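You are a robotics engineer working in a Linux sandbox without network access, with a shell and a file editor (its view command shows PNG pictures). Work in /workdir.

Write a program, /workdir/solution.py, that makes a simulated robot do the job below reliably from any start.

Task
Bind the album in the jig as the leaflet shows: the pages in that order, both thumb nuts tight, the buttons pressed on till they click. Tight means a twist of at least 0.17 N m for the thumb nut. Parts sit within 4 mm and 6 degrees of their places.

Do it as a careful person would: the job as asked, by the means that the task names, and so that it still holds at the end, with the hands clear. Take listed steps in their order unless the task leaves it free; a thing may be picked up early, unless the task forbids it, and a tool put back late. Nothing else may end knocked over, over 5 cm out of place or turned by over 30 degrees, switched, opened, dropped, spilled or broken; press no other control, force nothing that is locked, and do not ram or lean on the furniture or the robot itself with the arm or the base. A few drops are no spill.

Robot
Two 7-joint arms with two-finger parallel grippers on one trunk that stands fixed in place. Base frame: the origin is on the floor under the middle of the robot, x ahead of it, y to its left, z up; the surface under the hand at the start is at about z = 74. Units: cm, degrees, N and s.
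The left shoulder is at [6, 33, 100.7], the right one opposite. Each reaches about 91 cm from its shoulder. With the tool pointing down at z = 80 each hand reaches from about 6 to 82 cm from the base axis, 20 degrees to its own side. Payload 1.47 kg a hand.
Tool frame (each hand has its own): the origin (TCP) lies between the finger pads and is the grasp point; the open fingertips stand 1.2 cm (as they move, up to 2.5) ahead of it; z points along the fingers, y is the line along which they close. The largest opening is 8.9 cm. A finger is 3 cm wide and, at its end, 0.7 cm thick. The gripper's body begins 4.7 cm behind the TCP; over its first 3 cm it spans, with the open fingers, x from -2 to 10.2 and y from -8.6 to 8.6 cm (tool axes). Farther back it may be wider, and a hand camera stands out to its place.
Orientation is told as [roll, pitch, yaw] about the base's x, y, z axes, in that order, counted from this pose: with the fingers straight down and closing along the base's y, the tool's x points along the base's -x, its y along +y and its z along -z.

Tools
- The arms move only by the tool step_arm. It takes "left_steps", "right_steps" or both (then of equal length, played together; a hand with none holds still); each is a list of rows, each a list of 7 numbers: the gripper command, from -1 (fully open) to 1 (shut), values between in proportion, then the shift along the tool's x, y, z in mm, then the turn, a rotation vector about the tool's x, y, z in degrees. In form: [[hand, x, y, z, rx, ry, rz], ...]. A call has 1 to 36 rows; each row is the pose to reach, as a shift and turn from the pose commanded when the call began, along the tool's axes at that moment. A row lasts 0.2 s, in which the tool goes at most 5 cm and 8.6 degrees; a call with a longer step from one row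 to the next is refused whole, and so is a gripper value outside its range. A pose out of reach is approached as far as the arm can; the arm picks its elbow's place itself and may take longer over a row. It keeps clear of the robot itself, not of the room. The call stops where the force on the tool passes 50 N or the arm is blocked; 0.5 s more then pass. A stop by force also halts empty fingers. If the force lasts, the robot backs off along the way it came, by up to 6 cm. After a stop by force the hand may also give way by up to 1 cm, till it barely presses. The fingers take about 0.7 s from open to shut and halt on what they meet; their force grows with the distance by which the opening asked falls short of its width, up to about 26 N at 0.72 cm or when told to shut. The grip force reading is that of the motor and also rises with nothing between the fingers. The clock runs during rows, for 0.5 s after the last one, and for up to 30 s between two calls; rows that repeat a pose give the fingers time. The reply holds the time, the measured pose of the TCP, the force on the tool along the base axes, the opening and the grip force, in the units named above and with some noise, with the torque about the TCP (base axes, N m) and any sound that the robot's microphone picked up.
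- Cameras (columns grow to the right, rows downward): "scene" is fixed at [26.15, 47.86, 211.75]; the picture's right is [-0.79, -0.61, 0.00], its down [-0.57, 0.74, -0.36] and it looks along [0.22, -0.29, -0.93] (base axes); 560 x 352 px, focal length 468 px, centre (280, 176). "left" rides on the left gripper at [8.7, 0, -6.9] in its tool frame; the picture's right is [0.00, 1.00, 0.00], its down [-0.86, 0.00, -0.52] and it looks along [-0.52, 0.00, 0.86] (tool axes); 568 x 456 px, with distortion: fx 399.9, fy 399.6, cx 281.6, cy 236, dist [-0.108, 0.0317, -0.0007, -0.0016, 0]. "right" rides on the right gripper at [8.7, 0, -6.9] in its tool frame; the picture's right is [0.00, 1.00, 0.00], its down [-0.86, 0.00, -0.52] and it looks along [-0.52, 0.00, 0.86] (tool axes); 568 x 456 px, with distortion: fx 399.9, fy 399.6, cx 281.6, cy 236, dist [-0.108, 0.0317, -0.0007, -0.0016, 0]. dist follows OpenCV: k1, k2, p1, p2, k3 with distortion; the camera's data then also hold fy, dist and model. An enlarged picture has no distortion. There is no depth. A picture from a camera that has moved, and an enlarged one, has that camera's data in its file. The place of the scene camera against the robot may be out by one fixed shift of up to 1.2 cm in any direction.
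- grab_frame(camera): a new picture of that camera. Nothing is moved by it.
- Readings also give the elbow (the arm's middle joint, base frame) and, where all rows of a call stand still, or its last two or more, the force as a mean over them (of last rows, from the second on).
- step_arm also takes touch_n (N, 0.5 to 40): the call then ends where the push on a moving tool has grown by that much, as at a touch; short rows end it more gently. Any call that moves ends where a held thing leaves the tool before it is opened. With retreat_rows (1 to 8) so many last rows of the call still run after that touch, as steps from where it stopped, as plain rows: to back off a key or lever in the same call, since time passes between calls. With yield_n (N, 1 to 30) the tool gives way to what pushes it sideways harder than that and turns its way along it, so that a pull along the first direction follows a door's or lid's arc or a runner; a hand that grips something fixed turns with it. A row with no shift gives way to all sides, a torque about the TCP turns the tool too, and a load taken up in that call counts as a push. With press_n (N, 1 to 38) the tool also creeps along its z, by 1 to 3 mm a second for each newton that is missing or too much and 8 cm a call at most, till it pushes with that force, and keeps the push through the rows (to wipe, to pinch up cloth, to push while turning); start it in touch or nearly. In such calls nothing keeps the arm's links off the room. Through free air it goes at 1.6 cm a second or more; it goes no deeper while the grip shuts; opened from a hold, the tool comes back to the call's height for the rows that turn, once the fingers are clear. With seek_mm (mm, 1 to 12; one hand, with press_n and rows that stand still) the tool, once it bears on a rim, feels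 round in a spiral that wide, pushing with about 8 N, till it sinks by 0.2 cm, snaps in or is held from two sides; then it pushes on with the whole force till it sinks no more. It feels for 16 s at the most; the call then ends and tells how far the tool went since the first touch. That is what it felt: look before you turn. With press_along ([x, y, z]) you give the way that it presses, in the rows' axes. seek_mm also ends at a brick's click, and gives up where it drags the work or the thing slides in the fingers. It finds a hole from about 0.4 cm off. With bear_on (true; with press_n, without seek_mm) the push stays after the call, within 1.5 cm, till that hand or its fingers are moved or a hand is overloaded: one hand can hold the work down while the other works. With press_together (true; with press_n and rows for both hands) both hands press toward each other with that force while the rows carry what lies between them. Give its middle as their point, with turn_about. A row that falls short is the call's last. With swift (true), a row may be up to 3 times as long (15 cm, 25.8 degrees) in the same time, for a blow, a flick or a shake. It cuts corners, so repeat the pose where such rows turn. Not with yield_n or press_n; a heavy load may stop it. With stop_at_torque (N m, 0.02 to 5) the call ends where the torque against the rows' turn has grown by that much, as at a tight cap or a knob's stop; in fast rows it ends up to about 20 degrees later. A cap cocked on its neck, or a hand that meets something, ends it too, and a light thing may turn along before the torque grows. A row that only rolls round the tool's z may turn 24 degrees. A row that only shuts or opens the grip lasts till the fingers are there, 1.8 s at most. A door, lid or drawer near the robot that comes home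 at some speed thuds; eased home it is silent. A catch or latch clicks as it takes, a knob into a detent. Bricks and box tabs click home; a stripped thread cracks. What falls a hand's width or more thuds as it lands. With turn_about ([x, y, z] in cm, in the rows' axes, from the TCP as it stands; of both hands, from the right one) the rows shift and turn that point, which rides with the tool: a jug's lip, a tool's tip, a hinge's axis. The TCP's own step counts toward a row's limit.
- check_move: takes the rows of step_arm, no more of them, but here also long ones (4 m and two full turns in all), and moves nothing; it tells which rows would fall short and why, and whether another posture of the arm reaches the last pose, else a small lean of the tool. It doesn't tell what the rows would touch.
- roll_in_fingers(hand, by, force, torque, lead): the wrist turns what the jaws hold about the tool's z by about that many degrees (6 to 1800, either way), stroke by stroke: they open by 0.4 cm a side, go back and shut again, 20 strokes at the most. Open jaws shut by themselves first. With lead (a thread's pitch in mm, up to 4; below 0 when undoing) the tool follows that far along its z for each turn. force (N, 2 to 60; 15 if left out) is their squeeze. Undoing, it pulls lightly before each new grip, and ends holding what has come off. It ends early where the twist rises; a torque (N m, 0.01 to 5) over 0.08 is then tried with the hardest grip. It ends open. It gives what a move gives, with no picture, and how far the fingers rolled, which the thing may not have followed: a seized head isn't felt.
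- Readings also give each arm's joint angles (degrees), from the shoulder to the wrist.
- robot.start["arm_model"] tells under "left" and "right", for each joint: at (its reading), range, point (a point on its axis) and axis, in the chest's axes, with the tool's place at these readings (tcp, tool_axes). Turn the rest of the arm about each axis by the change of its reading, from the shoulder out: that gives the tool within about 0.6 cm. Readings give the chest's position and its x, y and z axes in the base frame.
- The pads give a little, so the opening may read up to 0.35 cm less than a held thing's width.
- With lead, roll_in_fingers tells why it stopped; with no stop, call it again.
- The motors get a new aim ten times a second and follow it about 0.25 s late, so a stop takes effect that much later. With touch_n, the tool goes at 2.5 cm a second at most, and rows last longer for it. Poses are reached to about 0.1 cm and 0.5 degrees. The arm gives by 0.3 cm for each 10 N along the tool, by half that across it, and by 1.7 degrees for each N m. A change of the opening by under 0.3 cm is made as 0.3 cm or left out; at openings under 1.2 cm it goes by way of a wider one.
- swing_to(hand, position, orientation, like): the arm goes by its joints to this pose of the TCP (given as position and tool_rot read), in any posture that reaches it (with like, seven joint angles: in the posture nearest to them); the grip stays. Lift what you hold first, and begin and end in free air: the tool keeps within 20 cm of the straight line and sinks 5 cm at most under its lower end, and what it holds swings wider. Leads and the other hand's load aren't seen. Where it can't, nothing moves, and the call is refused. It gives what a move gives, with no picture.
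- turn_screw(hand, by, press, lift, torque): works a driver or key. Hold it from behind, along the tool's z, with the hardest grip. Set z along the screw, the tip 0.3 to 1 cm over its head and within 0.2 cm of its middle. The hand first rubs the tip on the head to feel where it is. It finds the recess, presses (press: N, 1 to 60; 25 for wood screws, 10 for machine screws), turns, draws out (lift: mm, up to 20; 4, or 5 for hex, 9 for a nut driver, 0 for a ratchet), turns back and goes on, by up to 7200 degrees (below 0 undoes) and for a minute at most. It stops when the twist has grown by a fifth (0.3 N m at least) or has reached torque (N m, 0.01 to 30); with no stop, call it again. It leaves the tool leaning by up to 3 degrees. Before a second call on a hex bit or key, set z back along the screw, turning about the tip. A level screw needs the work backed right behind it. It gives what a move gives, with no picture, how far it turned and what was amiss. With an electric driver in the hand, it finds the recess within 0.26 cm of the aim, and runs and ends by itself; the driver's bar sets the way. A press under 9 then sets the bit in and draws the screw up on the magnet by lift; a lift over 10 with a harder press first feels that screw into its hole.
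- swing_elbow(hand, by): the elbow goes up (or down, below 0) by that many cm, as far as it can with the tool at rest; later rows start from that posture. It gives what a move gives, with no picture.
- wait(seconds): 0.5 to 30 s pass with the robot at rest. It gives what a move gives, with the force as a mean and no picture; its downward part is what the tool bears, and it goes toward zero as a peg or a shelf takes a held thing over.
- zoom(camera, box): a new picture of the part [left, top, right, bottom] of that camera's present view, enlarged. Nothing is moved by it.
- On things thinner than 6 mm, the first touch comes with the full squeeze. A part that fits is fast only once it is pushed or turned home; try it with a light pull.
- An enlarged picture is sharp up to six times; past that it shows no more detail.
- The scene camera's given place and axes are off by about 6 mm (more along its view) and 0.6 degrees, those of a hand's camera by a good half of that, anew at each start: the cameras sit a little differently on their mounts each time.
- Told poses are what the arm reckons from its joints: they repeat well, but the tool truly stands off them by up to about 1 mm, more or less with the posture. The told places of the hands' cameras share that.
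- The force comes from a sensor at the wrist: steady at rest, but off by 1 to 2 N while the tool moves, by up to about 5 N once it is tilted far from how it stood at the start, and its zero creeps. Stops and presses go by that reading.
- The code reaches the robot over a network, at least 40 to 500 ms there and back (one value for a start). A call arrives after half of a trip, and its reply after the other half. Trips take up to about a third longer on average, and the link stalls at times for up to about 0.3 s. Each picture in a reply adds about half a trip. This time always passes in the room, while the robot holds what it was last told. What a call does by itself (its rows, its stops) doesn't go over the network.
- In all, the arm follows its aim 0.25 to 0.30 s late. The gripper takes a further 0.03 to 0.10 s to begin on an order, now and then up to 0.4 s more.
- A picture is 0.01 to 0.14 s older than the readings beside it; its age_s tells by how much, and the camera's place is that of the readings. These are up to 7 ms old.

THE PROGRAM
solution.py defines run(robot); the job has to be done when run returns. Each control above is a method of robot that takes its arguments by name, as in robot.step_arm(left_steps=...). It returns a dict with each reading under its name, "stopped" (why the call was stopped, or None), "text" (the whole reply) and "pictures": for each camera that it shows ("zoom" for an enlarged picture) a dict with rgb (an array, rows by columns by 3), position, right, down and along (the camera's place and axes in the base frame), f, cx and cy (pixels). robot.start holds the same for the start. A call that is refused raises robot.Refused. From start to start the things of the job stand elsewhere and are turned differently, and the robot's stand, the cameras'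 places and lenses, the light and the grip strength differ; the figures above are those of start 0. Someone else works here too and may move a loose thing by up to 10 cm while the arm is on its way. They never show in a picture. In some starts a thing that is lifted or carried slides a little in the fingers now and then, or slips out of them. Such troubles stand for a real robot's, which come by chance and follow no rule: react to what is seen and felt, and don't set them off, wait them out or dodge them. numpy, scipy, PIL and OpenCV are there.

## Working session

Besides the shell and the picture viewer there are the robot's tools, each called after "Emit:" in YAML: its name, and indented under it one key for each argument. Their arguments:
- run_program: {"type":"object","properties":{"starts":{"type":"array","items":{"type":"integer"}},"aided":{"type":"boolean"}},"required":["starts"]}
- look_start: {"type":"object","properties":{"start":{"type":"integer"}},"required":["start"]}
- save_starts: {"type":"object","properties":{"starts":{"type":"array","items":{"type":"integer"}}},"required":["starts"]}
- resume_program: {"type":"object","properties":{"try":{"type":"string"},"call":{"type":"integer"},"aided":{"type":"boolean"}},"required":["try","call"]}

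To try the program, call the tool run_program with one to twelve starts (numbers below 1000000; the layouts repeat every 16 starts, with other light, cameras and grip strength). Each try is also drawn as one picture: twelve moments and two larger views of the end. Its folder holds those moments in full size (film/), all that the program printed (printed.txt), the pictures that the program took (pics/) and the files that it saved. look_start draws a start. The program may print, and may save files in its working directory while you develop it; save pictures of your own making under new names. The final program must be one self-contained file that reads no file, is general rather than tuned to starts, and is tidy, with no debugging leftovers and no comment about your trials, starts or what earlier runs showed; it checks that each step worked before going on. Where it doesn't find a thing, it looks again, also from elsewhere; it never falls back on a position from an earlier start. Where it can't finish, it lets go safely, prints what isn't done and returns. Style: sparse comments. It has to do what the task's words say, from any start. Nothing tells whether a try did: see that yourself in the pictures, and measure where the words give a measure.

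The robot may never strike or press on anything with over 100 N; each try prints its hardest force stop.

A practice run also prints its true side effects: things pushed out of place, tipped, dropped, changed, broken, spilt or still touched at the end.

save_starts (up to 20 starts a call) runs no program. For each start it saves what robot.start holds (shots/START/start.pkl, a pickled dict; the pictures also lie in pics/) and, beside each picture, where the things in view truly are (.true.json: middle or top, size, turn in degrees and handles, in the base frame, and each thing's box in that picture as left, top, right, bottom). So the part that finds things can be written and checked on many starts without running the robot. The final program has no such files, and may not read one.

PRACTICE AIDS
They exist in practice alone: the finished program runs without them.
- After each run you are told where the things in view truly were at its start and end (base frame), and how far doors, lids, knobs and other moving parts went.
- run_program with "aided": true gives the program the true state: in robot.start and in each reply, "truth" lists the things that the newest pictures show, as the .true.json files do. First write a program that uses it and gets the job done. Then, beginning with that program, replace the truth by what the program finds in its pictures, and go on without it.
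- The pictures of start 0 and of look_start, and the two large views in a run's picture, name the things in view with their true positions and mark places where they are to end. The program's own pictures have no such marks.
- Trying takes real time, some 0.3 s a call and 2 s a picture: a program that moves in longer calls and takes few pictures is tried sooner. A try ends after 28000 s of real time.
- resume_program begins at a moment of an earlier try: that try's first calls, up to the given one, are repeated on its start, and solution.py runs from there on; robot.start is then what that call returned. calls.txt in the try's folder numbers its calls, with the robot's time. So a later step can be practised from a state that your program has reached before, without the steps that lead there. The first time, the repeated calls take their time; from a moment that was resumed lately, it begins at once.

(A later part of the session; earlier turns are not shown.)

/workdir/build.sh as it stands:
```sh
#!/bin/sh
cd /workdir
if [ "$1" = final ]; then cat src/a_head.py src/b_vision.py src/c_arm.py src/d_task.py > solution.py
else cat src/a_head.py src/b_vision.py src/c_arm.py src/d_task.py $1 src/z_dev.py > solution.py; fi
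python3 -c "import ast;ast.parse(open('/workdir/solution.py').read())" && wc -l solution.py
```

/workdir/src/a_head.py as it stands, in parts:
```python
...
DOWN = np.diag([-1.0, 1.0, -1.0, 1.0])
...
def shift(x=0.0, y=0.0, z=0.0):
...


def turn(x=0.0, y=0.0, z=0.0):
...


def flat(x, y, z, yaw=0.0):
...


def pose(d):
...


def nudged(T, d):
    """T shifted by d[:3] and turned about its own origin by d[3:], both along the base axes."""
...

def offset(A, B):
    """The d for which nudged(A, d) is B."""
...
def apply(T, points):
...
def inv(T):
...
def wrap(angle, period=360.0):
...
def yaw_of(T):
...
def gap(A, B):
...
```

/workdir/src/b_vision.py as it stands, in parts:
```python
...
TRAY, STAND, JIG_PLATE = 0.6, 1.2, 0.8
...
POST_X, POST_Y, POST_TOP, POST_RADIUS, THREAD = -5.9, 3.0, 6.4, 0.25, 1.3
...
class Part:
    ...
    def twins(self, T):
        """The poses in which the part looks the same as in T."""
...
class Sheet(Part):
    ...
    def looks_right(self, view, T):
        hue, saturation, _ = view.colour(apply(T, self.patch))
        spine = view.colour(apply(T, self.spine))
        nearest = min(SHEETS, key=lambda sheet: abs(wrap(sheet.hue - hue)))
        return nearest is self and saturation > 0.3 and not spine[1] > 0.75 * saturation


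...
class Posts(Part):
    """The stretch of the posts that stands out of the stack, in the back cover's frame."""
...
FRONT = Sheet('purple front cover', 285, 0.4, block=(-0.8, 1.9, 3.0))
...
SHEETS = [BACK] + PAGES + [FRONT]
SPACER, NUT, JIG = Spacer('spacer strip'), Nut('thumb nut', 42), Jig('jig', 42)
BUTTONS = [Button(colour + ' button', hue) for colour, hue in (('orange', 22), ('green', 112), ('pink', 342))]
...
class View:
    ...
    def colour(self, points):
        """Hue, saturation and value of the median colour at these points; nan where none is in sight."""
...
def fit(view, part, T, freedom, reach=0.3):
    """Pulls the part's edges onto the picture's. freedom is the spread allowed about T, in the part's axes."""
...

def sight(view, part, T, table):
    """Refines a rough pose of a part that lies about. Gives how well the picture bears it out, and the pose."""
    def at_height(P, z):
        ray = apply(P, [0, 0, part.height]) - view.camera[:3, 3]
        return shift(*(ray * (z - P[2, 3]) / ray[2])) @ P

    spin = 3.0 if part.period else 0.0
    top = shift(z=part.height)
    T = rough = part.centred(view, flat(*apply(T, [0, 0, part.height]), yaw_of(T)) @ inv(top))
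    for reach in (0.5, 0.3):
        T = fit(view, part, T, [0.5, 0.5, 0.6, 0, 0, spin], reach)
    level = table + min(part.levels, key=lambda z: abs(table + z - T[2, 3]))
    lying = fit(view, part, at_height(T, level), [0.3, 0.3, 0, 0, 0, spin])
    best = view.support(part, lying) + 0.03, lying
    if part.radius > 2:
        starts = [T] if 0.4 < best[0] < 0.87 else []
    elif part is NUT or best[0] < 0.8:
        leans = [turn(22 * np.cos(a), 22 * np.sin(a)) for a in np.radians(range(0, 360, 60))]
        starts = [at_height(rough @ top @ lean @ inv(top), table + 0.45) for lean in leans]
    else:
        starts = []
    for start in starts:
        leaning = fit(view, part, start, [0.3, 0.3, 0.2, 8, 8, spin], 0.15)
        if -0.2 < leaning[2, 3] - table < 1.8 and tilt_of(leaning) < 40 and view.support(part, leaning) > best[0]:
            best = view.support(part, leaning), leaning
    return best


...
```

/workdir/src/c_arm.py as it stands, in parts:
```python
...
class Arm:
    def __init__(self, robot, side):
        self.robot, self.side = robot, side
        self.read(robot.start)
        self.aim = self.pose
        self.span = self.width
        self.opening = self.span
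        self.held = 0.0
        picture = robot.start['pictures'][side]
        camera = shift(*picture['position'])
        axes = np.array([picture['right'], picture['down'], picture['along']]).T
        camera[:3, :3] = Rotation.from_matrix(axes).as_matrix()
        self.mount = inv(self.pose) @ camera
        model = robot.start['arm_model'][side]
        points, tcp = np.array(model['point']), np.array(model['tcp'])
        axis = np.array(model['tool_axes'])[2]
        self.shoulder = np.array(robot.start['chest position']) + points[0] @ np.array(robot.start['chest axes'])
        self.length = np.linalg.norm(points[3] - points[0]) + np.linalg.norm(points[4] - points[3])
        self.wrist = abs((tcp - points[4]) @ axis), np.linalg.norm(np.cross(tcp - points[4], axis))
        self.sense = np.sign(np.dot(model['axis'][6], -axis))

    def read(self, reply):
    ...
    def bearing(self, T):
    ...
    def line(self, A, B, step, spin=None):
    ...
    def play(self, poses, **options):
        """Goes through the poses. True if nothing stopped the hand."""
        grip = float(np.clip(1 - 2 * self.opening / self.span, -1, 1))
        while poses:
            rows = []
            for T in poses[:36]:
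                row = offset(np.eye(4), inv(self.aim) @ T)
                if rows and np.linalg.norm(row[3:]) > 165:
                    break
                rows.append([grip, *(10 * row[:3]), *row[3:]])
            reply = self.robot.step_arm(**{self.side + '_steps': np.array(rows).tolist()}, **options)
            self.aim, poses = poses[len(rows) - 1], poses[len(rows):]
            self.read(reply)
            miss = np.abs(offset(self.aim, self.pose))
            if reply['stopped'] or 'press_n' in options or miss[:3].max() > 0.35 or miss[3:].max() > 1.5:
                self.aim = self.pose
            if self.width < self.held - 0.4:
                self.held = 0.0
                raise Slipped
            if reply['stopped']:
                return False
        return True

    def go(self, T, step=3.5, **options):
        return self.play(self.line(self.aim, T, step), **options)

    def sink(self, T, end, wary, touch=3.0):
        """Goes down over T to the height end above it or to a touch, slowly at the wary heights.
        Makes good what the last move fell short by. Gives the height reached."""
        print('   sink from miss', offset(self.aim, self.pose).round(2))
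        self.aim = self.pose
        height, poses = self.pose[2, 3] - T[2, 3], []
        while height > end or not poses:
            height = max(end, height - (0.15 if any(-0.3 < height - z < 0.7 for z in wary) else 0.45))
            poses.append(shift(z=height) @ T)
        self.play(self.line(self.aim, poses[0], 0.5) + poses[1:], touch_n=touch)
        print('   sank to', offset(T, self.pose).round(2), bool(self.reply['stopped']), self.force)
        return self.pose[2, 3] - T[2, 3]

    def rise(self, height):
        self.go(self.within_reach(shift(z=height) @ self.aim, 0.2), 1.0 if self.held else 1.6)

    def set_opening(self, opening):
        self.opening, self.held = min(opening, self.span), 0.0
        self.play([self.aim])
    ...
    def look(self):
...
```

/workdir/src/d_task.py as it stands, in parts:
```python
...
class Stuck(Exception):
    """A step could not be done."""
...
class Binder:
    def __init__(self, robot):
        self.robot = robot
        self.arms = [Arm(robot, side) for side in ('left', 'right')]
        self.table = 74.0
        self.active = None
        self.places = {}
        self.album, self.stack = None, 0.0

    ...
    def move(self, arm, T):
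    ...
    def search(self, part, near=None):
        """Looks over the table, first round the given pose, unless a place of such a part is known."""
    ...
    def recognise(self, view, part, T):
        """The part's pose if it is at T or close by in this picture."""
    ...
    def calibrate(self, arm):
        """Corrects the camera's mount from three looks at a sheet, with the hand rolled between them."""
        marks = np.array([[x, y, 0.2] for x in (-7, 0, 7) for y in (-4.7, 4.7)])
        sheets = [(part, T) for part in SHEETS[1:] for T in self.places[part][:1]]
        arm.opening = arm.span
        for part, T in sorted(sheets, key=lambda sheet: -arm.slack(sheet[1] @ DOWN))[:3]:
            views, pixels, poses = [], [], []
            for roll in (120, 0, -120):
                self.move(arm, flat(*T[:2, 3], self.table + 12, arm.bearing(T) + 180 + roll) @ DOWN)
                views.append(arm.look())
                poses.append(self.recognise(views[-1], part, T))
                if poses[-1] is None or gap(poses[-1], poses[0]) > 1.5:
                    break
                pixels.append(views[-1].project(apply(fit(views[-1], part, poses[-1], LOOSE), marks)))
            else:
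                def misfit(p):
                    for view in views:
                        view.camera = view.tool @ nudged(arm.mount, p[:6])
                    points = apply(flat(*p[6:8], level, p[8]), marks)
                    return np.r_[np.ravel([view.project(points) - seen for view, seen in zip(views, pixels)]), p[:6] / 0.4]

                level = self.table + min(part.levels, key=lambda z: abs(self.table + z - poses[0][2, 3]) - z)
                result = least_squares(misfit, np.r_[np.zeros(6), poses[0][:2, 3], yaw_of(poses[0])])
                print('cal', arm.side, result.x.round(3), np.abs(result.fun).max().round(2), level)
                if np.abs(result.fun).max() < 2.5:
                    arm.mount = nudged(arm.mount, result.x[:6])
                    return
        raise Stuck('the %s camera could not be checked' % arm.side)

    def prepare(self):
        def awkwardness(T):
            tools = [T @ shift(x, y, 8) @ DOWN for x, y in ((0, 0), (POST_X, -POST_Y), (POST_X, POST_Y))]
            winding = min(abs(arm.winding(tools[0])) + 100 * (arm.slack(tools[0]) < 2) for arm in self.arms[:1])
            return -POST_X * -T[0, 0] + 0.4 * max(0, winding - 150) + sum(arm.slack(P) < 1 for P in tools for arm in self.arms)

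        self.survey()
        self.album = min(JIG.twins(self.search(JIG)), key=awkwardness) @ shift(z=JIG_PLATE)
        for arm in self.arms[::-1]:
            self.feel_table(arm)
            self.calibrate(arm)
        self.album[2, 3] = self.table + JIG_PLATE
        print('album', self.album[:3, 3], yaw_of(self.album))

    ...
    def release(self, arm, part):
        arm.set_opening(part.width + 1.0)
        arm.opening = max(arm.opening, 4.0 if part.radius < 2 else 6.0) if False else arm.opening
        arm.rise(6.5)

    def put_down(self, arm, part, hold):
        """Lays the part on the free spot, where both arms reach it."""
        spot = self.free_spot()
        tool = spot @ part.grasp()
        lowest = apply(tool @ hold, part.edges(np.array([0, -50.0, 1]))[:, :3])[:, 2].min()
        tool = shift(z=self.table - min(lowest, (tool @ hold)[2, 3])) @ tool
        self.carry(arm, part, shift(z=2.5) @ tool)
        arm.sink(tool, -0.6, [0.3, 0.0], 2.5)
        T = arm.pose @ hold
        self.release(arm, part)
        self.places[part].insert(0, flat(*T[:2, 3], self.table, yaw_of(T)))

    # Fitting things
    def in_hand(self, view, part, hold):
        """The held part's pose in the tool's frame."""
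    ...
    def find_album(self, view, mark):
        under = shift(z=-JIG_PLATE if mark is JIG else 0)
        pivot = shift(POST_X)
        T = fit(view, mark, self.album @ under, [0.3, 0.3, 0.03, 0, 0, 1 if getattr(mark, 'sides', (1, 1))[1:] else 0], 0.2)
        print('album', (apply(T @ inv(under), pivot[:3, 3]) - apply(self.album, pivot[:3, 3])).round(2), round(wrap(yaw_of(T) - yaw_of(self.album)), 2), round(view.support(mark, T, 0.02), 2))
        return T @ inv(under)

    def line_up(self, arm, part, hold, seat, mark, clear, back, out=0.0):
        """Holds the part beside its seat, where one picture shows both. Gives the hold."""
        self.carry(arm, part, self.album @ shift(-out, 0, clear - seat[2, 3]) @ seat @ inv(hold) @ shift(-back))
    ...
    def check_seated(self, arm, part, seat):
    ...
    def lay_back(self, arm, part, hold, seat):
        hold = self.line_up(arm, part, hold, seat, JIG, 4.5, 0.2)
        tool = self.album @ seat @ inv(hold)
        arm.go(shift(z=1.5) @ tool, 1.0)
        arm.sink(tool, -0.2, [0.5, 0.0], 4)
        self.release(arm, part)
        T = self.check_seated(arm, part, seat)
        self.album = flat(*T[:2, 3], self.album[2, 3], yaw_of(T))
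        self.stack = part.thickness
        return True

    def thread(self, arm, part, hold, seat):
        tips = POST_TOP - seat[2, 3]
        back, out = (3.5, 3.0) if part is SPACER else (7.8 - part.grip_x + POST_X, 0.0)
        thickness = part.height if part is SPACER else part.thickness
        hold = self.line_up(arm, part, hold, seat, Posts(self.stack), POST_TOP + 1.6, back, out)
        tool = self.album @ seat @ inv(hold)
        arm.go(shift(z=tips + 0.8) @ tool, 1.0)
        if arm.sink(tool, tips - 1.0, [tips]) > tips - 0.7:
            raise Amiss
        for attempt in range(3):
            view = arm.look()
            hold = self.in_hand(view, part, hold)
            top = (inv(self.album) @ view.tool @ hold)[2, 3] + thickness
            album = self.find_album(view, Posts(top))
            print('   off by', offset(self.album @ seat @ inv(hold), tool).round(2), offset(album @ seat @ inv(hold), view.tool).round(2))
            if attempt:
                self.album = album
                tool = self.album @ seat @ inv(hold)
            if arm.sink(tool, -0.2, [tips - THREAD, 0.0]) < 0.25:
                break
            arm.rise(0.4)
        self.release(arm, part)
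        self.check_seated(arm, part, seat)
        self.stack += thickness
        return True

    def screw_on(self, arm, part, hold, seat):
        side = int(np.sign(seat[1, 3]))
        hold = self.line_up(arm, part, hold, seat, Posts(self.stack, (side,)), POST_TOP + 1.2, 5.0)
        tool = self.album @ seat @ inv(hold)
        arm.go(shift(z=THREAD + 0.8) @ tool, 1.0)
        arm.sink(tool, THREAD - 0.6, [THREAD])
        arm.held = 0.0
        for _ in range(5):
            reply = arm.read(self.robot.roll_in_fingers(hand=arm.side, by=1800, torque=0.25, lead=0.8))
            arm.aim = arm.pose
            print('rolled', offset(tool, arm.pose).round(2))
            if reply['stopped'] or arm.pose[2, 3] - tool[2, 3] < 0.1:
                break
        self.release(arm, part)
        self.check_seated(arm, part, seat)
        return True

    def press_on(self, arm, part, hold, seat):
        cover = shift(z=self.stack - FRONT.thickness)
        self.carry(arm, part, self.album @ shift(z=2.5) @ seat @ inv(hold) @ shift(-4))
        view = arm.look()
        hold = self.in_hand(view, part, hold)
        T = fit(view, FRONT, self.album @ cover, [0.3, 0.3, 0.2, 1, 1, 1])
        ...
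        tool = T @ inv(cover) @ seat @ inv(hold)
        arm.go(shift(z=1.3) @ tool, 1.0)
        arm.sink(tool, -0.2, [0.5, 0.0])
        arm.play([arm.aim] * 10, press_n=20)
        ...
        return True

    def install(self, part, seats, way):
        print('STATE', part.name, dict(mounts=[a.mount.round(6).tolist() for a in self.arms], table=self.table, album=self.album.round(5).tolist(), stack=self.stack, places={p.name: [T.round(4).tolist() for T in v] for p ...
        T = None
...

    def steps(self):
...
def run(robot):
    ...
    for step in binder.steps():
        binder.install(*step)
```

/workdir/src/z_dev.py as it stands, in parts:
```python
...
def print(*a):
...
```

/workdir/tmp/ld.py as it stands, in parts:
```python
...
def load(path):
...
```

View /workdir/tmp/a.png

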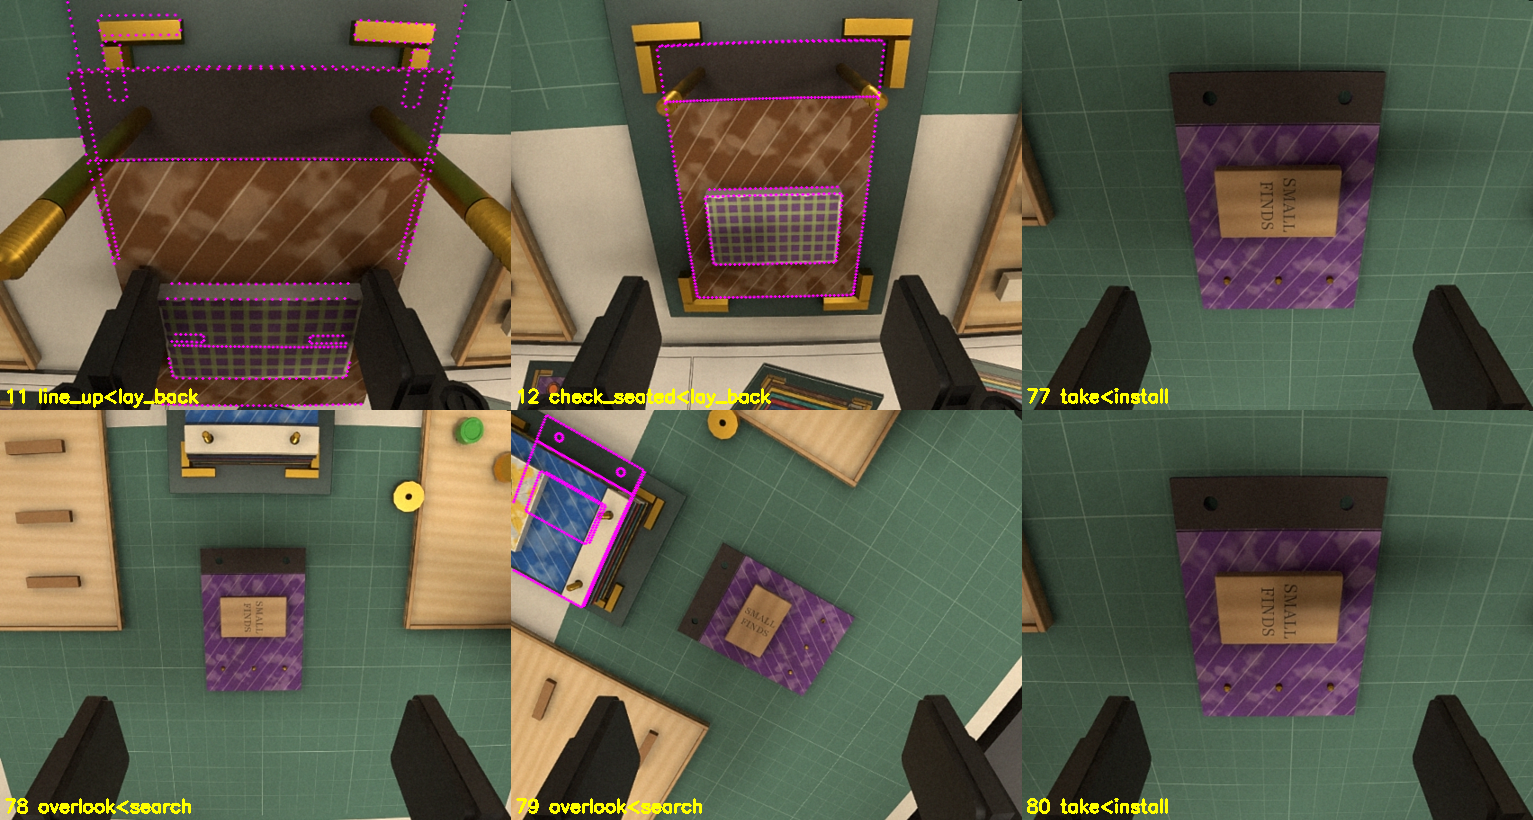

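```bash
cd /workdir && cat > tmp/t12.py <<'E'
exec(open('tmp/ld.py').read())
V,truth=load('runs/010_start12/data.pkl')
for i in (77,78,80):
    v=V[i]; q,T=sight(v,FRONT,flat(45.2,9.4,74,180),74); print(q,v.colour(apply(T,FRONT.patch)),v.colour(apply(T,FRONT.spine)))
E
python3 tmp/t12.py
python3 - <<'E'
s=open('/workdir/src/b_vision.py').read()
s=s.replace('''        hue, saturation, _ = view.colour(apply(T, self.patch))
        spine = view.colour(apply(T, self.spine))''','''        hue, saturation, value = view.colour(apply(T, self.patch))
        spine = view.colour(apply(T, self.spine))''')
s=s.replace("not spine[1] > 0.75 * saturation","not spine[1] * spine[2] > 0.65 * saturation * value")
s=s.replace('''def sight(view''','''def best_fit(view, part, T, freedom, starts, in_sight=0.3):
    """The support and pose of the best fit from several starts about T."""
    fits = [fit(view, part, T @ start, freedom, 0.15) for start in starts]
    return max(((view.support(part, P, in_sight), P) for P in fits), key=lambda pair: pair[0])


def sight(view''')
open('/workdir/src/b_vision.py','w').write(s)

s=open('/workdir/src/c_arm.py').read()
a=s.index('            self.aim, poses = poses[len(rows) - 1]'); b=s.index("            if self.width < self.held")
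s=s[:a]+'''            self.read(reply)
            self.track([self.aim] + poses[:len(rows)], 'press_n' in options)
            poses = poses[len(rows):]
'''+s[b:]
s=s.replace('''    def go(self''','''    def track(self, way, pressed):
        """Follows the commanded pose. The arm misses it mostly along its last step, so that part counts least."""
        points = np.array([T[:3, 3] for T in way])
        row = len(way) - 1
        if self.reply['stopped']:
            row = max(1, np.linalg.norm(points - self.pose[:3, 3], axis=1).argmin())
        step = points[row] - points[row - 1]
        along = step / (np.linalg.norm(step) + 1e-9)
        miss = offset(way[row], self.pose)
        lengthwise = np.r_[along * (miss[:3] @ along), 0, 0, 0]
        if pressed or np.abs((miss - lengthwise)[:3]).max() > 0.3 or np.abs(miss[3:]).max() > 1.5:
            self.aim = self.pose
        elif self.reply['stopped'] or np.linalg.norm(lengthwise) > 0.3:
            self.aim = nudged(way[row], lengthwise)
        else:
            self.aim = nudged(way[row], (0.5 * miss - 0.3 * lengthwise) * (np.linalg.norm(step) > 0.1))

    def go(self''')
a=s.index('    def sink(self'); b=s.index('    def rise(self')
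s=s[:a]+'''    def sink(self, T, end, wary, touch=3.0):
        """Goes down over T to the height end above it or to a touch, slowly at the wary heights.
        Gives the height reached."""
        height, poses = self.aim[2, 3] - T[2, 3], []
        while height > end or not poses:
            height = max(end, height - (0.15 if any(-0.3 < height - z < 0.6 for z in wary) else 0.45))
            poses.append(shift(z=height) @ T)
        self.play(self.line(self.aim, poses[0], 0.5) + poses[1:], touch_n=touch)
        print('   sank to', offset(T, self.pose).round(2), bool(self.reply['stopped']), self.force)
        return self.pose[2, 3] - T[2, 3]

    def hover(self, T, height):
        """Comes to this height over T from straight above."""
        top = shift(z=height + 0.8) @ T
        self.play(self.line(self.aim, top, 1.2) + self.line(top, shift(z=height) @ T, 0.27))
        print('   hover', offset(T, self.pose).round(2))

'''+s[b:]
open('/workdir/src/c_arm.py','w').write(s)

s=open('/workdir/src/d_task.py').read()
s=s.replace("gap(poses[-1], poses[0]) > 1.5","gap(poses[-1], T) > 2")
s=s.replace("                level = self.table + min(part.levels, key=lambda z: abs(self.table + z - poses[0][2, 3]) - z)\n","")
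s=s.replace("flat(*p[6:8], level, p[8])","flat(*p[6:8], self.table + TRAY, p[8])").replace(".round(2), level)",".round(2))").replace("result.x.round(3)","result.x[:6].round(2).tolist()")
s=s.replace('''        self.album[2, 3] = self.table + JIG_PLATE
''','''        self.find_jig()
''')
s=s.replace('''    def prepare(self):''','''    def find_jig(self):
        """Looks where the jig stands now."""
        arm, T = self.arms[0], self.album
        for _ in range(3):
            arm.opening = arm.span
            self.move(arm, flat(*T[:2, 3], self.table + 17, arm.bearing(T) + 180) @ DOWN @ shift(-4) @ turn(y=14))
            seen = self.recognise(arm.look(), JIG, flat(*T[:2, 3], self.table, yaw_of(T)))
            if seen is not None and gap(seen, T) < 3:
                seen = max(JIG.twins(seen), key=lambda P: P[:2, 0] @ self.album[:2, 0])
                self.album = flat(*seen[:2, 3], self.table + JIG_PLATE, yaw_of(seen))
                return
            T = self.search(JIG, T) if seen is None else seen
        raise Stuck('the jig was not found')

    def prepare(self):''')
a=s.index("        pivot = shift(POST_X)\n"); b=s.index("        return T @ inv(under)")
s=s[:a]+'''        pivot = shift(POST_X)
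        starts = [shift(x, y) for x in (0, -0.2, 0.2) for y in (0, -0.2, 0.2)]
        spin = 1 if getattr(mark, 'sides', (1, 1))[1:] else 0
        support, T = best_fit(view, mark, self.album @ under, [0.3, 0.3, 0.03, 0, 0, spin], starts, 0.02)
        T = shift(z=self.album[2, 3] - (T @ inv(under))[2, 3]) @ T if False else T
        print('album', (apply(T @ inv(under), pivot[:3, 3]) - apply(self.album, pivot[:3, 3])).round(2), round(wrap(yaw_of(T) - yaw_of(self.album)), 2), round(support, 2), round(T[2, 3], 2))
'''+s[b:]
s=s.replace("        arm.go(shift(z=1.5) @ tool, 1.0)\n        arm.sink(tool, -0.2, [0.5, 0.0], 4)","        arm.hover(tool, 1.1)\n        arm.sink(tool, -0.2, [0.5, 0.0], 4)")
a=s.index("        arm.go(shift(z=tips + 0.8) @ tool, 1.0)"); b=s.index("        self.release(arm, part)\n        self.check_seated(arm, part, seat)\n        self.stack += thickness")
s=s[:a]+'''        for _ in range(3):
            arm.hover(tool, tips + 0.5)
            if arm.sink(tool, tips - 0.9, [tips]) < tips - 0.6:
                break
        else:
            raise Amiss
        for attempt in range(4):
            view = arm.look()
            hold = self.in_hand(view, part, hold)
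            top = (inv(self.album) @ view.tool @ hold)[2, 3] + thickness
            self.album = self.find_album(view, Posts(top))
            print('   off by', offset(self.album @ seat @ inv(hold), tool).round(2))
            tool = self.album @ seat @ inv(hold)
            if arm.sink(tool, -0.2, [tips - THREAD, 0.0]) < 0.25:
                break
            arm.rise(0.5)
'''+s[b:]
s=s.replace("        arm.go(shift(z=THREAD + 0.8) @ tool, 1.0)\n","        arm.hover(tool, THREAD + 0.5)\n")
s=s.replace("        arm.go(shift(z=1.3) @ tool, 1.0)\n","        arm.hover(tool, 1.0)\n")
s=s.replace("        arm.opening = max(arm.opening, 4.0 if part.radius < 2 else 6.0) if False else arm.opening\n","")
s=s.replace("        T = shift(z=self.album[2, 3] - (T @ inv(under))[2, 3]) @ T if False else T\n","")
open('/workdir/src/d_task.py','w').write(s)
E
cat > tmp/mkresume.py <<'E'
# mkresume.py run call_of_STATE [extra file]: writes tmp/resume.py, prints the call to resume from
import sys,re,pickle,numpy as np
exec(open('src/a_head.py').read()); exec(open('src/b_vision.py').read()); exec(open('src/c_arm.py').read())
run,at=sys.argv[1],int(sys.argv[2]); L=open(f'runs/{run}/log.txt').read().split('\n'); n=0; k=-1
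for l in L:
    m=re.match(r'(\d+) (\S+)',l)
    if m:
        n=int(m.group(1))
        if m.group(2).startswith('t='): last=n; side=l.split()[3]
    if l.startswith('## STATE'):
        k+=1
        if n>=at: st=eval(l[l.index('{'):].replace('np.float64','')); break
class R: start=pickle.load(open('shots/%d/start.pkl'%(int(run.split('start')[1])%16),'rb'))
arms=[{a:(np.array(v).tolist() if not isinstance(v,str) else v) for a,v in Arm(R,s).__dict__.items() if a in('side','span','shoulder','length','wrist','sense')} for s in('left','right')]
step=st.get('step',k)
open('tmp/resume.py','w').write(f'''

def resumed(robot):
    st, consts = {st!r}, {arms!r}
    b = Binder.__new__(Binder); b.robot = robot; b.arms = []
    for c, m in zip(consts, st['mounts']):
        a = Arm.__new__(Arm); a.__dict__.update(c); a.shoulder = np.array(a.shoulder); a.robot = robot
        a.read(robot.start); a.aim = a.pose; a.opening = a.width; a.held = 0.0; a.mount = np.array(m); b.arms.append(a)
    b.table, b.album, b.stack = st['table'], np.array(st['album']), st['stack']
    b.active = b.arms[{int(side=='r')}]; b.done = {step}
    b.places = {{p: [np.array(T) for T in st['places'][p.name]] for p in [JIG, SPACER, NUT] + SHEETS + BUTTONS}}
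    return b


def run(robot):
    b = resumed(robot)
    for k, step in enumerate(b.steps()):
        if k >= {step}:
            b.done = k
            b.install(*step)
''')
print('resume at call',last,'step',step)
E
sed -i "s/print('STATE', part.name, dict(/print('STATE', part.name, dict(step=self.done, /; s/        self.album, self.stack = None, 0.0/        self.album, self.stack, self.done = None, 0.0, 0/" src/d_task.py
python3 - <<'E'
s=open('/workdir/src/d_task.py').read()
s=s.replace("        binder.install(*step)\n","        binder.install(*step)\n        binder.done += 1\n")
open('/workdir/src/d_task.py','w').write(s)
E
./build.sh
```

```text
0.9295687961578369 [307.76688      0.40728778   0.3419807 ] [24.63044     0.3738699   0.14914216]
0.9268192338943482 [303.94098      0.37593296   0.39813113] [25.536829    0.3684014   0.17629443]
0.9148196268081665 [307.49         0.41582355   0.34299174] [26.916452    0.39666465  0.14813113]
1087 solution.py
```

Emit:
run_program:
  starts: [7]
  aided: true

```text
start 7: the program ran to its end; ended at 185 s after 70 calls; force stops 0; side effects: album yellow is still touched; picture: runs/012_start7/film.png
truly, at the start (base frame, cm): binding jig middle [59.0, 8.5, 74.7], turned -90.0 degrees; brown back cover middle [60.6, 42.1, 77.8], turned -90.0 degrees; spacer strip middle [49.1, 27.6, 75.5], turned 0.0 degrees; yellow album page middle [50.4, -22.8, 75.1], turned -90.0 degrees; spacer strip middle [54.9, 27.7, 75.5], turned 0.0 degrees; teal album page middle [50.0, 42.0, 75.1], turned -90.0 degrees; spacer strip middle [60.7, 27.7, 75.5], turned 0.0 degrees; red album page middle [71.2, 42.2, 75.1], turned -90.0 degrees; spacer strip middle [66.5, 27.7, 75.5], turned 0.0 degrees; blue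 album page middle [71.6, -22.8, 75.1], turned -90.0 degrees; spacer strip middle [72.3, 27.8, 75.5], turned 0.0 degrees; purple front cover middle [61.0, -22.8, 75.1], turned -90.0 degrees; thumb nut middle [49.5, -8.5, 75.2], turned 90.0 degrees; thumb nut middle [55.5, -8.5, 75.2], turned 90.0 degrees; pink snap button middle [67.0, -8.5, 75.6], turned 90.0 degrees; green snap button middle [62.0, -8.5, 75.6], turned 90.0 degrees
truly, at the end (base frame, cm): binding jig middle [59.0, 8.5, 74.7], turned -90.0 degrees; brown back cover middle [59.0, 8.5, 78.0], turned 90.0 degrees; spacer strip middle [49.1, 27.6, 75.5], turned 0.0 degrees; yellow album page middle [58.1, 5.5, 83.2], turned 114.0 degrees; spacer strip middle [54.9, 27.7, 75.5], turned 0.0 degrees; teal album page middle [50.0, 42.0, 75.1], turned -90.0 degrees; spacer strip middle [60.7, 27.7, 75.5], turned 0.0 degrees; red album page middle [71.2, 42.2, 75.1], turned -90.0 degrees; spacer strip middle [59.0, 2.6, 75.5], turned 90.0 degrees; blue album page middle [71.6, -22.8, 75.1], turned -90.0 degrees; spacer strip middle [72.3, 27.8, 75.5], turned 0.0 degrees; purple front cover middle [61.0, -22.8, 75.1], turned -90.0 degrees; thumb nut middle [49.5, -8.5, 75.2], turned 90.0 degrees; thumb nut middle [55.5, -8.5, 75.2], turned 90.0 degrees; pink snap button middle [67.0, -8.5, 75.6], turned 90.0 degrees; green snap button middle [62.0, -8.5, 75.6], turned 90.0 degrees
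elf.robot.step_arm(**{self.side + '_steps': np.array(rows).tolist()}, **options)
  File "solution.py", line 1032, in call
    r = f(**kw); s.n += 1
    return self._answer()
           ~~~~~~~~~~~~^^
Refused: row 1 steps farther than a row can; nothing moved

calls 69 real 332 s | ## Traceback (most recent call last):
  File "solution.py", line 1081, in run
    _run(r)
    ~~~~^^^
  File "solution.py", line 1017, in run
    bind
```

```bash
cd /workdir && ls && cat build.sh && wc -l src/* && cat src/a_head.py src/c_arm.py
```

```text
base.py
build.sh
data
exp.py
geo.py
pics
runs
shots
solution.py
src
start0
tmp
#!/bin/sh
cd /workdir
if [ "$1" = final ]; then cat src/a_head.py src/b_vision.py src/c_arm.py src/d_task.py > solution.py
else cat src/a_head.py src/b_vision.py src/c_arm.py src/d_task.py $1 src/z_dev.py > solution.py; fi
python3 -c "import ast;ast.parse(open('/workdir/solution.py').read())" && wc -l solution.py
   85 src/a_head.py
  392 src/b_vision.py
  156 src/c_arm.py
  385 src/d_task.py
   69 src/z_dev.py
 1087 total
"""Binds the post-bound album in its jig. Lengths are in cm, angles in degrees, poses are 4 x 4."""
import cv2
import numpy as np
from scipy import fft, ndimage
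from scipy.optimize import least_squares
from scipy.spatial.transform import Rotation

DOWN = np.diag([-1.0, 1.0, -1.0, 1.0])


# Poses

def shift(x=0.0, y=0.0, z=0.0):
    T = np.eye(4)
    T[:3, 3] = x, y, z
    return T


def turn(x=0.0, y=0.0, z=0.0):
    T = np.eye(4)
    T[:3, :3] = cv2.Rodrigues(np.radians(np.array([x, y, z], float)))[0]
    return T


def flat(x, y, z, yaw=0.0):
    return shift(x, y, z) @ turn(z=yaw)


def pose(d):
    return shift(*d[:3]) @ turn(*d[3:])


def nudged(T, d):
    """T shifted by d[:3] and turned about its own origin by d[3:], both along the base axes."""
    return shift(*(T[:3, 3] + d[:3])) @ turn(*d[3:]) @ shift(*-T[:3, 3]) @ T


def offset(A, B):
    """The d for which nudged(A, d) is B."""
    spin = Rotation.from_matrix(B[:3, :3] @ A[:3, :3].T).as_rotvec(degrees=True)
    return np.r_[B[:3, 3] - A[:3, 3], spin]


def apply(T, points):
    return np.asarray(points, float) @ T[:3, :3].T + T[:3, 3]


def inv(T):
    return np.linalg.inv(T)


def wrap(angle, period=360.0):
    return (angle + period / 2) % period - period / 2


def yaw_of(T):
    return np.degrees(np.arctan2(T[1, 0] - T[0, 1], T[0, 0] + T[1, 1]))


def tilt_of(T):
    return np.degrees(np.arccos(np.clip(T[2, 2], -1, 1)))


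def lean_of(T):
    return offset(flat(0, 0, 0, yaw_of(T)), T)[3:]


def gap(A, B):
    return np.hypot(*(A[:2, 3] - B[:2, 3]))


def aimed_at(camera, z):
    return camera[:2, 3] + camera[:2, 2] * (z - camera[2, 3]) / camera[2, 2]


def crossing(eyes, points):
    """Where the rays from the eyes through the points pass closest."""
    rays = [(point - eye) / np.linalg.norm(point - eye) for eye, point in zip(eyes, points)]
    across = [np.eye(3) - np.outer(ray, ray) for ray in rays]
    return np.linalg.solve(sum(across), sum(A @ eye for A, eye in zip(across, eyes)))


def fingertip(opening):
    """How far the fingertips stand ahead of the TCP."""
    return np.sqrt(5.25 ** 2 - (opening / 2 - 1) ** 2) - 2.72


# Arms

class Slipped(Exception):
    """The held part has left the fingers."""


class Arm:
    def __init__(self, robot, side):
        self.robot, self.side = robot, side
        self.read(robot.start)
        self.aim = self.pose
        self.span = self.width
        self.opening = self.span
        self.held = 0.0
        picture = robot.start['pictures'][side]
        camera = shift(*picture['position'])
        axes = np.array([picture['right'], picture['down'], picture['along']]).T
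        camera[:3, :3] = Rotation.from_matrix(axes).as_matrix()
        self.mount = inv(self.pose) @ camera
        model = robot.start['arm_model'][side]
        points, tcp = np.array(model['point']), np.array(model['tcp'])
        axis = np.array(model['tool_axes'])[2]
        self.shoulder = np.array(robot.start['chest position']) + points[0] @ np.array(robot.start['chest axes'])
        self.length = np.linalg.norm(points[3] - points[0]) + np.linalg.norm(points[4] - points[3])
        self.wrist = abs((tcp - points[4]) @ axis), np.linalg.norm(np.cross(tcp - points[4], axis))
        self.sense = np.sign(np.dot(model['axis'][6], -axis))

    def read(self, reply):
        rotation = np.eye(4)
        rotation[:3, :3] = Rotation.from_euler('xyz', reply[self.side + '_tool_rot'], degrees=True).as_matrix()
        self.pose = shift(*reply[self.side + '_position']) @ rotation @ DOWN
        self.width = reply[self.side + '_width']
        self.force = np.array(reply[self.side + '_ft_force'])
        self.joints = reply[self.side + '_joint angles']
        self.reply = reply
        return reply

    def slack(self, T):
        """How much of the arm's length is left over at this pose."""
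        v = T[:3, 3] - self.wrist[0] * T[:3, 2] - self.shoulder
        along = v @ T[:3, 2]
        return self.length - np.hypot(along, np.linalg.norm(v - along * T[:3, 2]) - self.wrist[1])

    def bearing(self, T):
        return np.degrees(np.arctan2(T[1, 3] - self.shoulder[1], T[0, 3] - self.shoulder[0]))

    def winding(self, T):
        """About the angle of the last joint at this pose."""
        return wrap(yaw_of(T @ DOWN) - self.bearing(T) - 180)

    def within_reach(self, T, slack=0.6):
        towards = turn(z=self.bearing(T))[:3, 0]
        for _ in range(200):
            if self.slack(T) >= slack:
                break
            T = shift(*(-0.2 * towards)) @ T
        return T

    def line(self, A, B, step, spin=None):
        a, b = A @ DOWN, B @ DOWN
        spin = wrap(yaw_of(b) - yaw_of(a)) if spin is None else spin
        d = B[:3, 3] - A[:3, 3]
        lean = lean_of(b) - lean_of(a)
        n = int(np.ceil(max(np.linalg.norm(d) / step, (abs(spin) + np.linalg.norm(lean)) / 8.0, 1) - 1e-6))
        return [shift(*(A[:3, 3] + d * k)) @ turn(*(lean_of(a) + lean * k)) @ turn(z=yaw_of(a) + spin * k) @ DOWN
                for k in np.arange(1, n + 1) / n]

    def spin_to(self, A, B):
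        """The turn from A to B that keeps the last joint off its ends."""
        joint = self.sense * self.joints[6]
        now = joint + wrap(self.winding(A) - joint)
        short = wrap(self.winding(B) - now)
        if abs(now + short) < 190 and abs(short) < 45:
            return wrap(yaw_of(B @ DOWN) - yaw_of(A @ DOWN))
        return self.winding(B) - now + self.bearing(B) - self.bearing(A)

    def can(self, T, rise=4.0):
        return self.slack(T) > 0.6 and self.slack(shift(z=rise) @ T) > 0.3 and abs(self.winding(T)) < 173

    def play(self, poses, **options):
        """Goes through the poses. True if nothing stopped the hand."""
        grip = float(np.clip(1 - 2 * self.opening / self.span, -1, 1))
        while poses:
            rows = []
            for T in poses[:36]:
                row = offset(np.eye(4), inv(self.aim) @ T)
                if rows and np.linalg.norm(row[3:]) > 165:
                    break
                rows.append([grip, *(10 * row[:3]), *row[3:]])
            reply = self.robot.step_arm(**{self.side + '_steps': np.array(rows).tolist()}, **options)
            self.read(reply)
            self.track([self.aim] + poses[:len(rows)], 'press_n' in options)
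            poses = poses[len(rows):]
            if self.width < self.held - 0.4:
                self.held = 0.0
                raise Slipped
            if reply['stopped']:
                return False
        return True

    def track(self, way, pressed):
        """Follows the commanded pose. The arm misses it mostly along its last step, so that part counts least."""
        points = np.array([T[:3, 3] for T in way])
        row = len(way) - 1
        if self.reply['stopped']:
            row = max(1, np.linalg.norm(points - self.pose[:3, 3], axis=1).argmin())
        step = points[row] - points[row - 1]
        along = step / (np.linalg.norm(step) + 1e-9)
        miss = offset(way[row], self.pose)
        lengthwise = np.r_[along * (miss[:3] @ along), 0, 0, 0]
        if pressed or np.abs((miss - lengthwise)[:3]).max() > 0.3 or np.abs(miss[3:]).max() > 1.5:
            self.aim = self.pose
        elif self.reply['stopped'] or np.linalg.norm(lengthwise) > 0.3:
            self.aim = nudged(way[row], lengthwise)
        else:
            self.aim = nudged(way[row], (0.5 * miss - 0.3 * lengthwise) * (np.linalg.norm(step) > 0.1))

    def go(self, T, step=3.5, **options):
        return self.play(self.line(self.aim, T, step), **options)

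    def sink(self, T, end, wary, touch=3.0):
        """Goes down over T to the height end above it or to a touch, slowly at the wary heights.
        Gives the height reached."""
        height, poses = self.aim[2, 3] - T[2, 3], []
        while height > end or not poses:
            height = max(end, height - (0.15 if any(-0.3 < height - z < 0.6 for z in wary) else 0.45))
            poses.append(shift(z=height) @ T)
        self.play(self.line(self.aim, poses[0], 0.5) + poses[1:], touch_n=touch)
        print('   sank to', offset(T, self.pose).round(2), bool(self.reply['stopped']), self.force)
        return self.pose[2, 3] - T[2, 3]

    def hover(self, T, height):
        """Comes to this height over T from straight above."""
        top = shift(z=height + 0.8) @ T
        self.play(self.line(self.aim, top, 1.2) + self.line(top, shift(z=height) @ T, 0.27))
        print('   hover', offset(T, self.pose).round(2))

    def rise(self, height):
        self.go(self.within_reach(shift(z=height) @ self.aim, 0.2), 1.0 if self.held else 1.6)

    def set_opening(self, opening):
        self.opening, self.held = min(opening, self.span), 0.0
        self.play([self.aim])

    def travel(self, T, floor):
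        """Up, across and down to T. floor(pose) is the least height of the TCP on the way."""
        way = [self.aim] + self.line(self.aim, T, 3.5, self.spin_to(self.aim, T))
        floors = ndimage.grey_dilation([floor(P) for P in way], structure=-2.5 * np.abs(np.arange(-3, 4)))
        way = [self.within_reach(shift(z=max(0, z - P[2, 3])) @ P, 0.3) for P, z in zip(way, floors)]
        return self.play([P for A, B in zip([self.aim] + way, way + [T]) for P in self.line(A, B, 4.4)])

    def look(self):
        picture = self.robot.grab_frame(camera=self.side)['pictures'][self.side]
        return View(picture, self.pose, self.mount, self.width)
```

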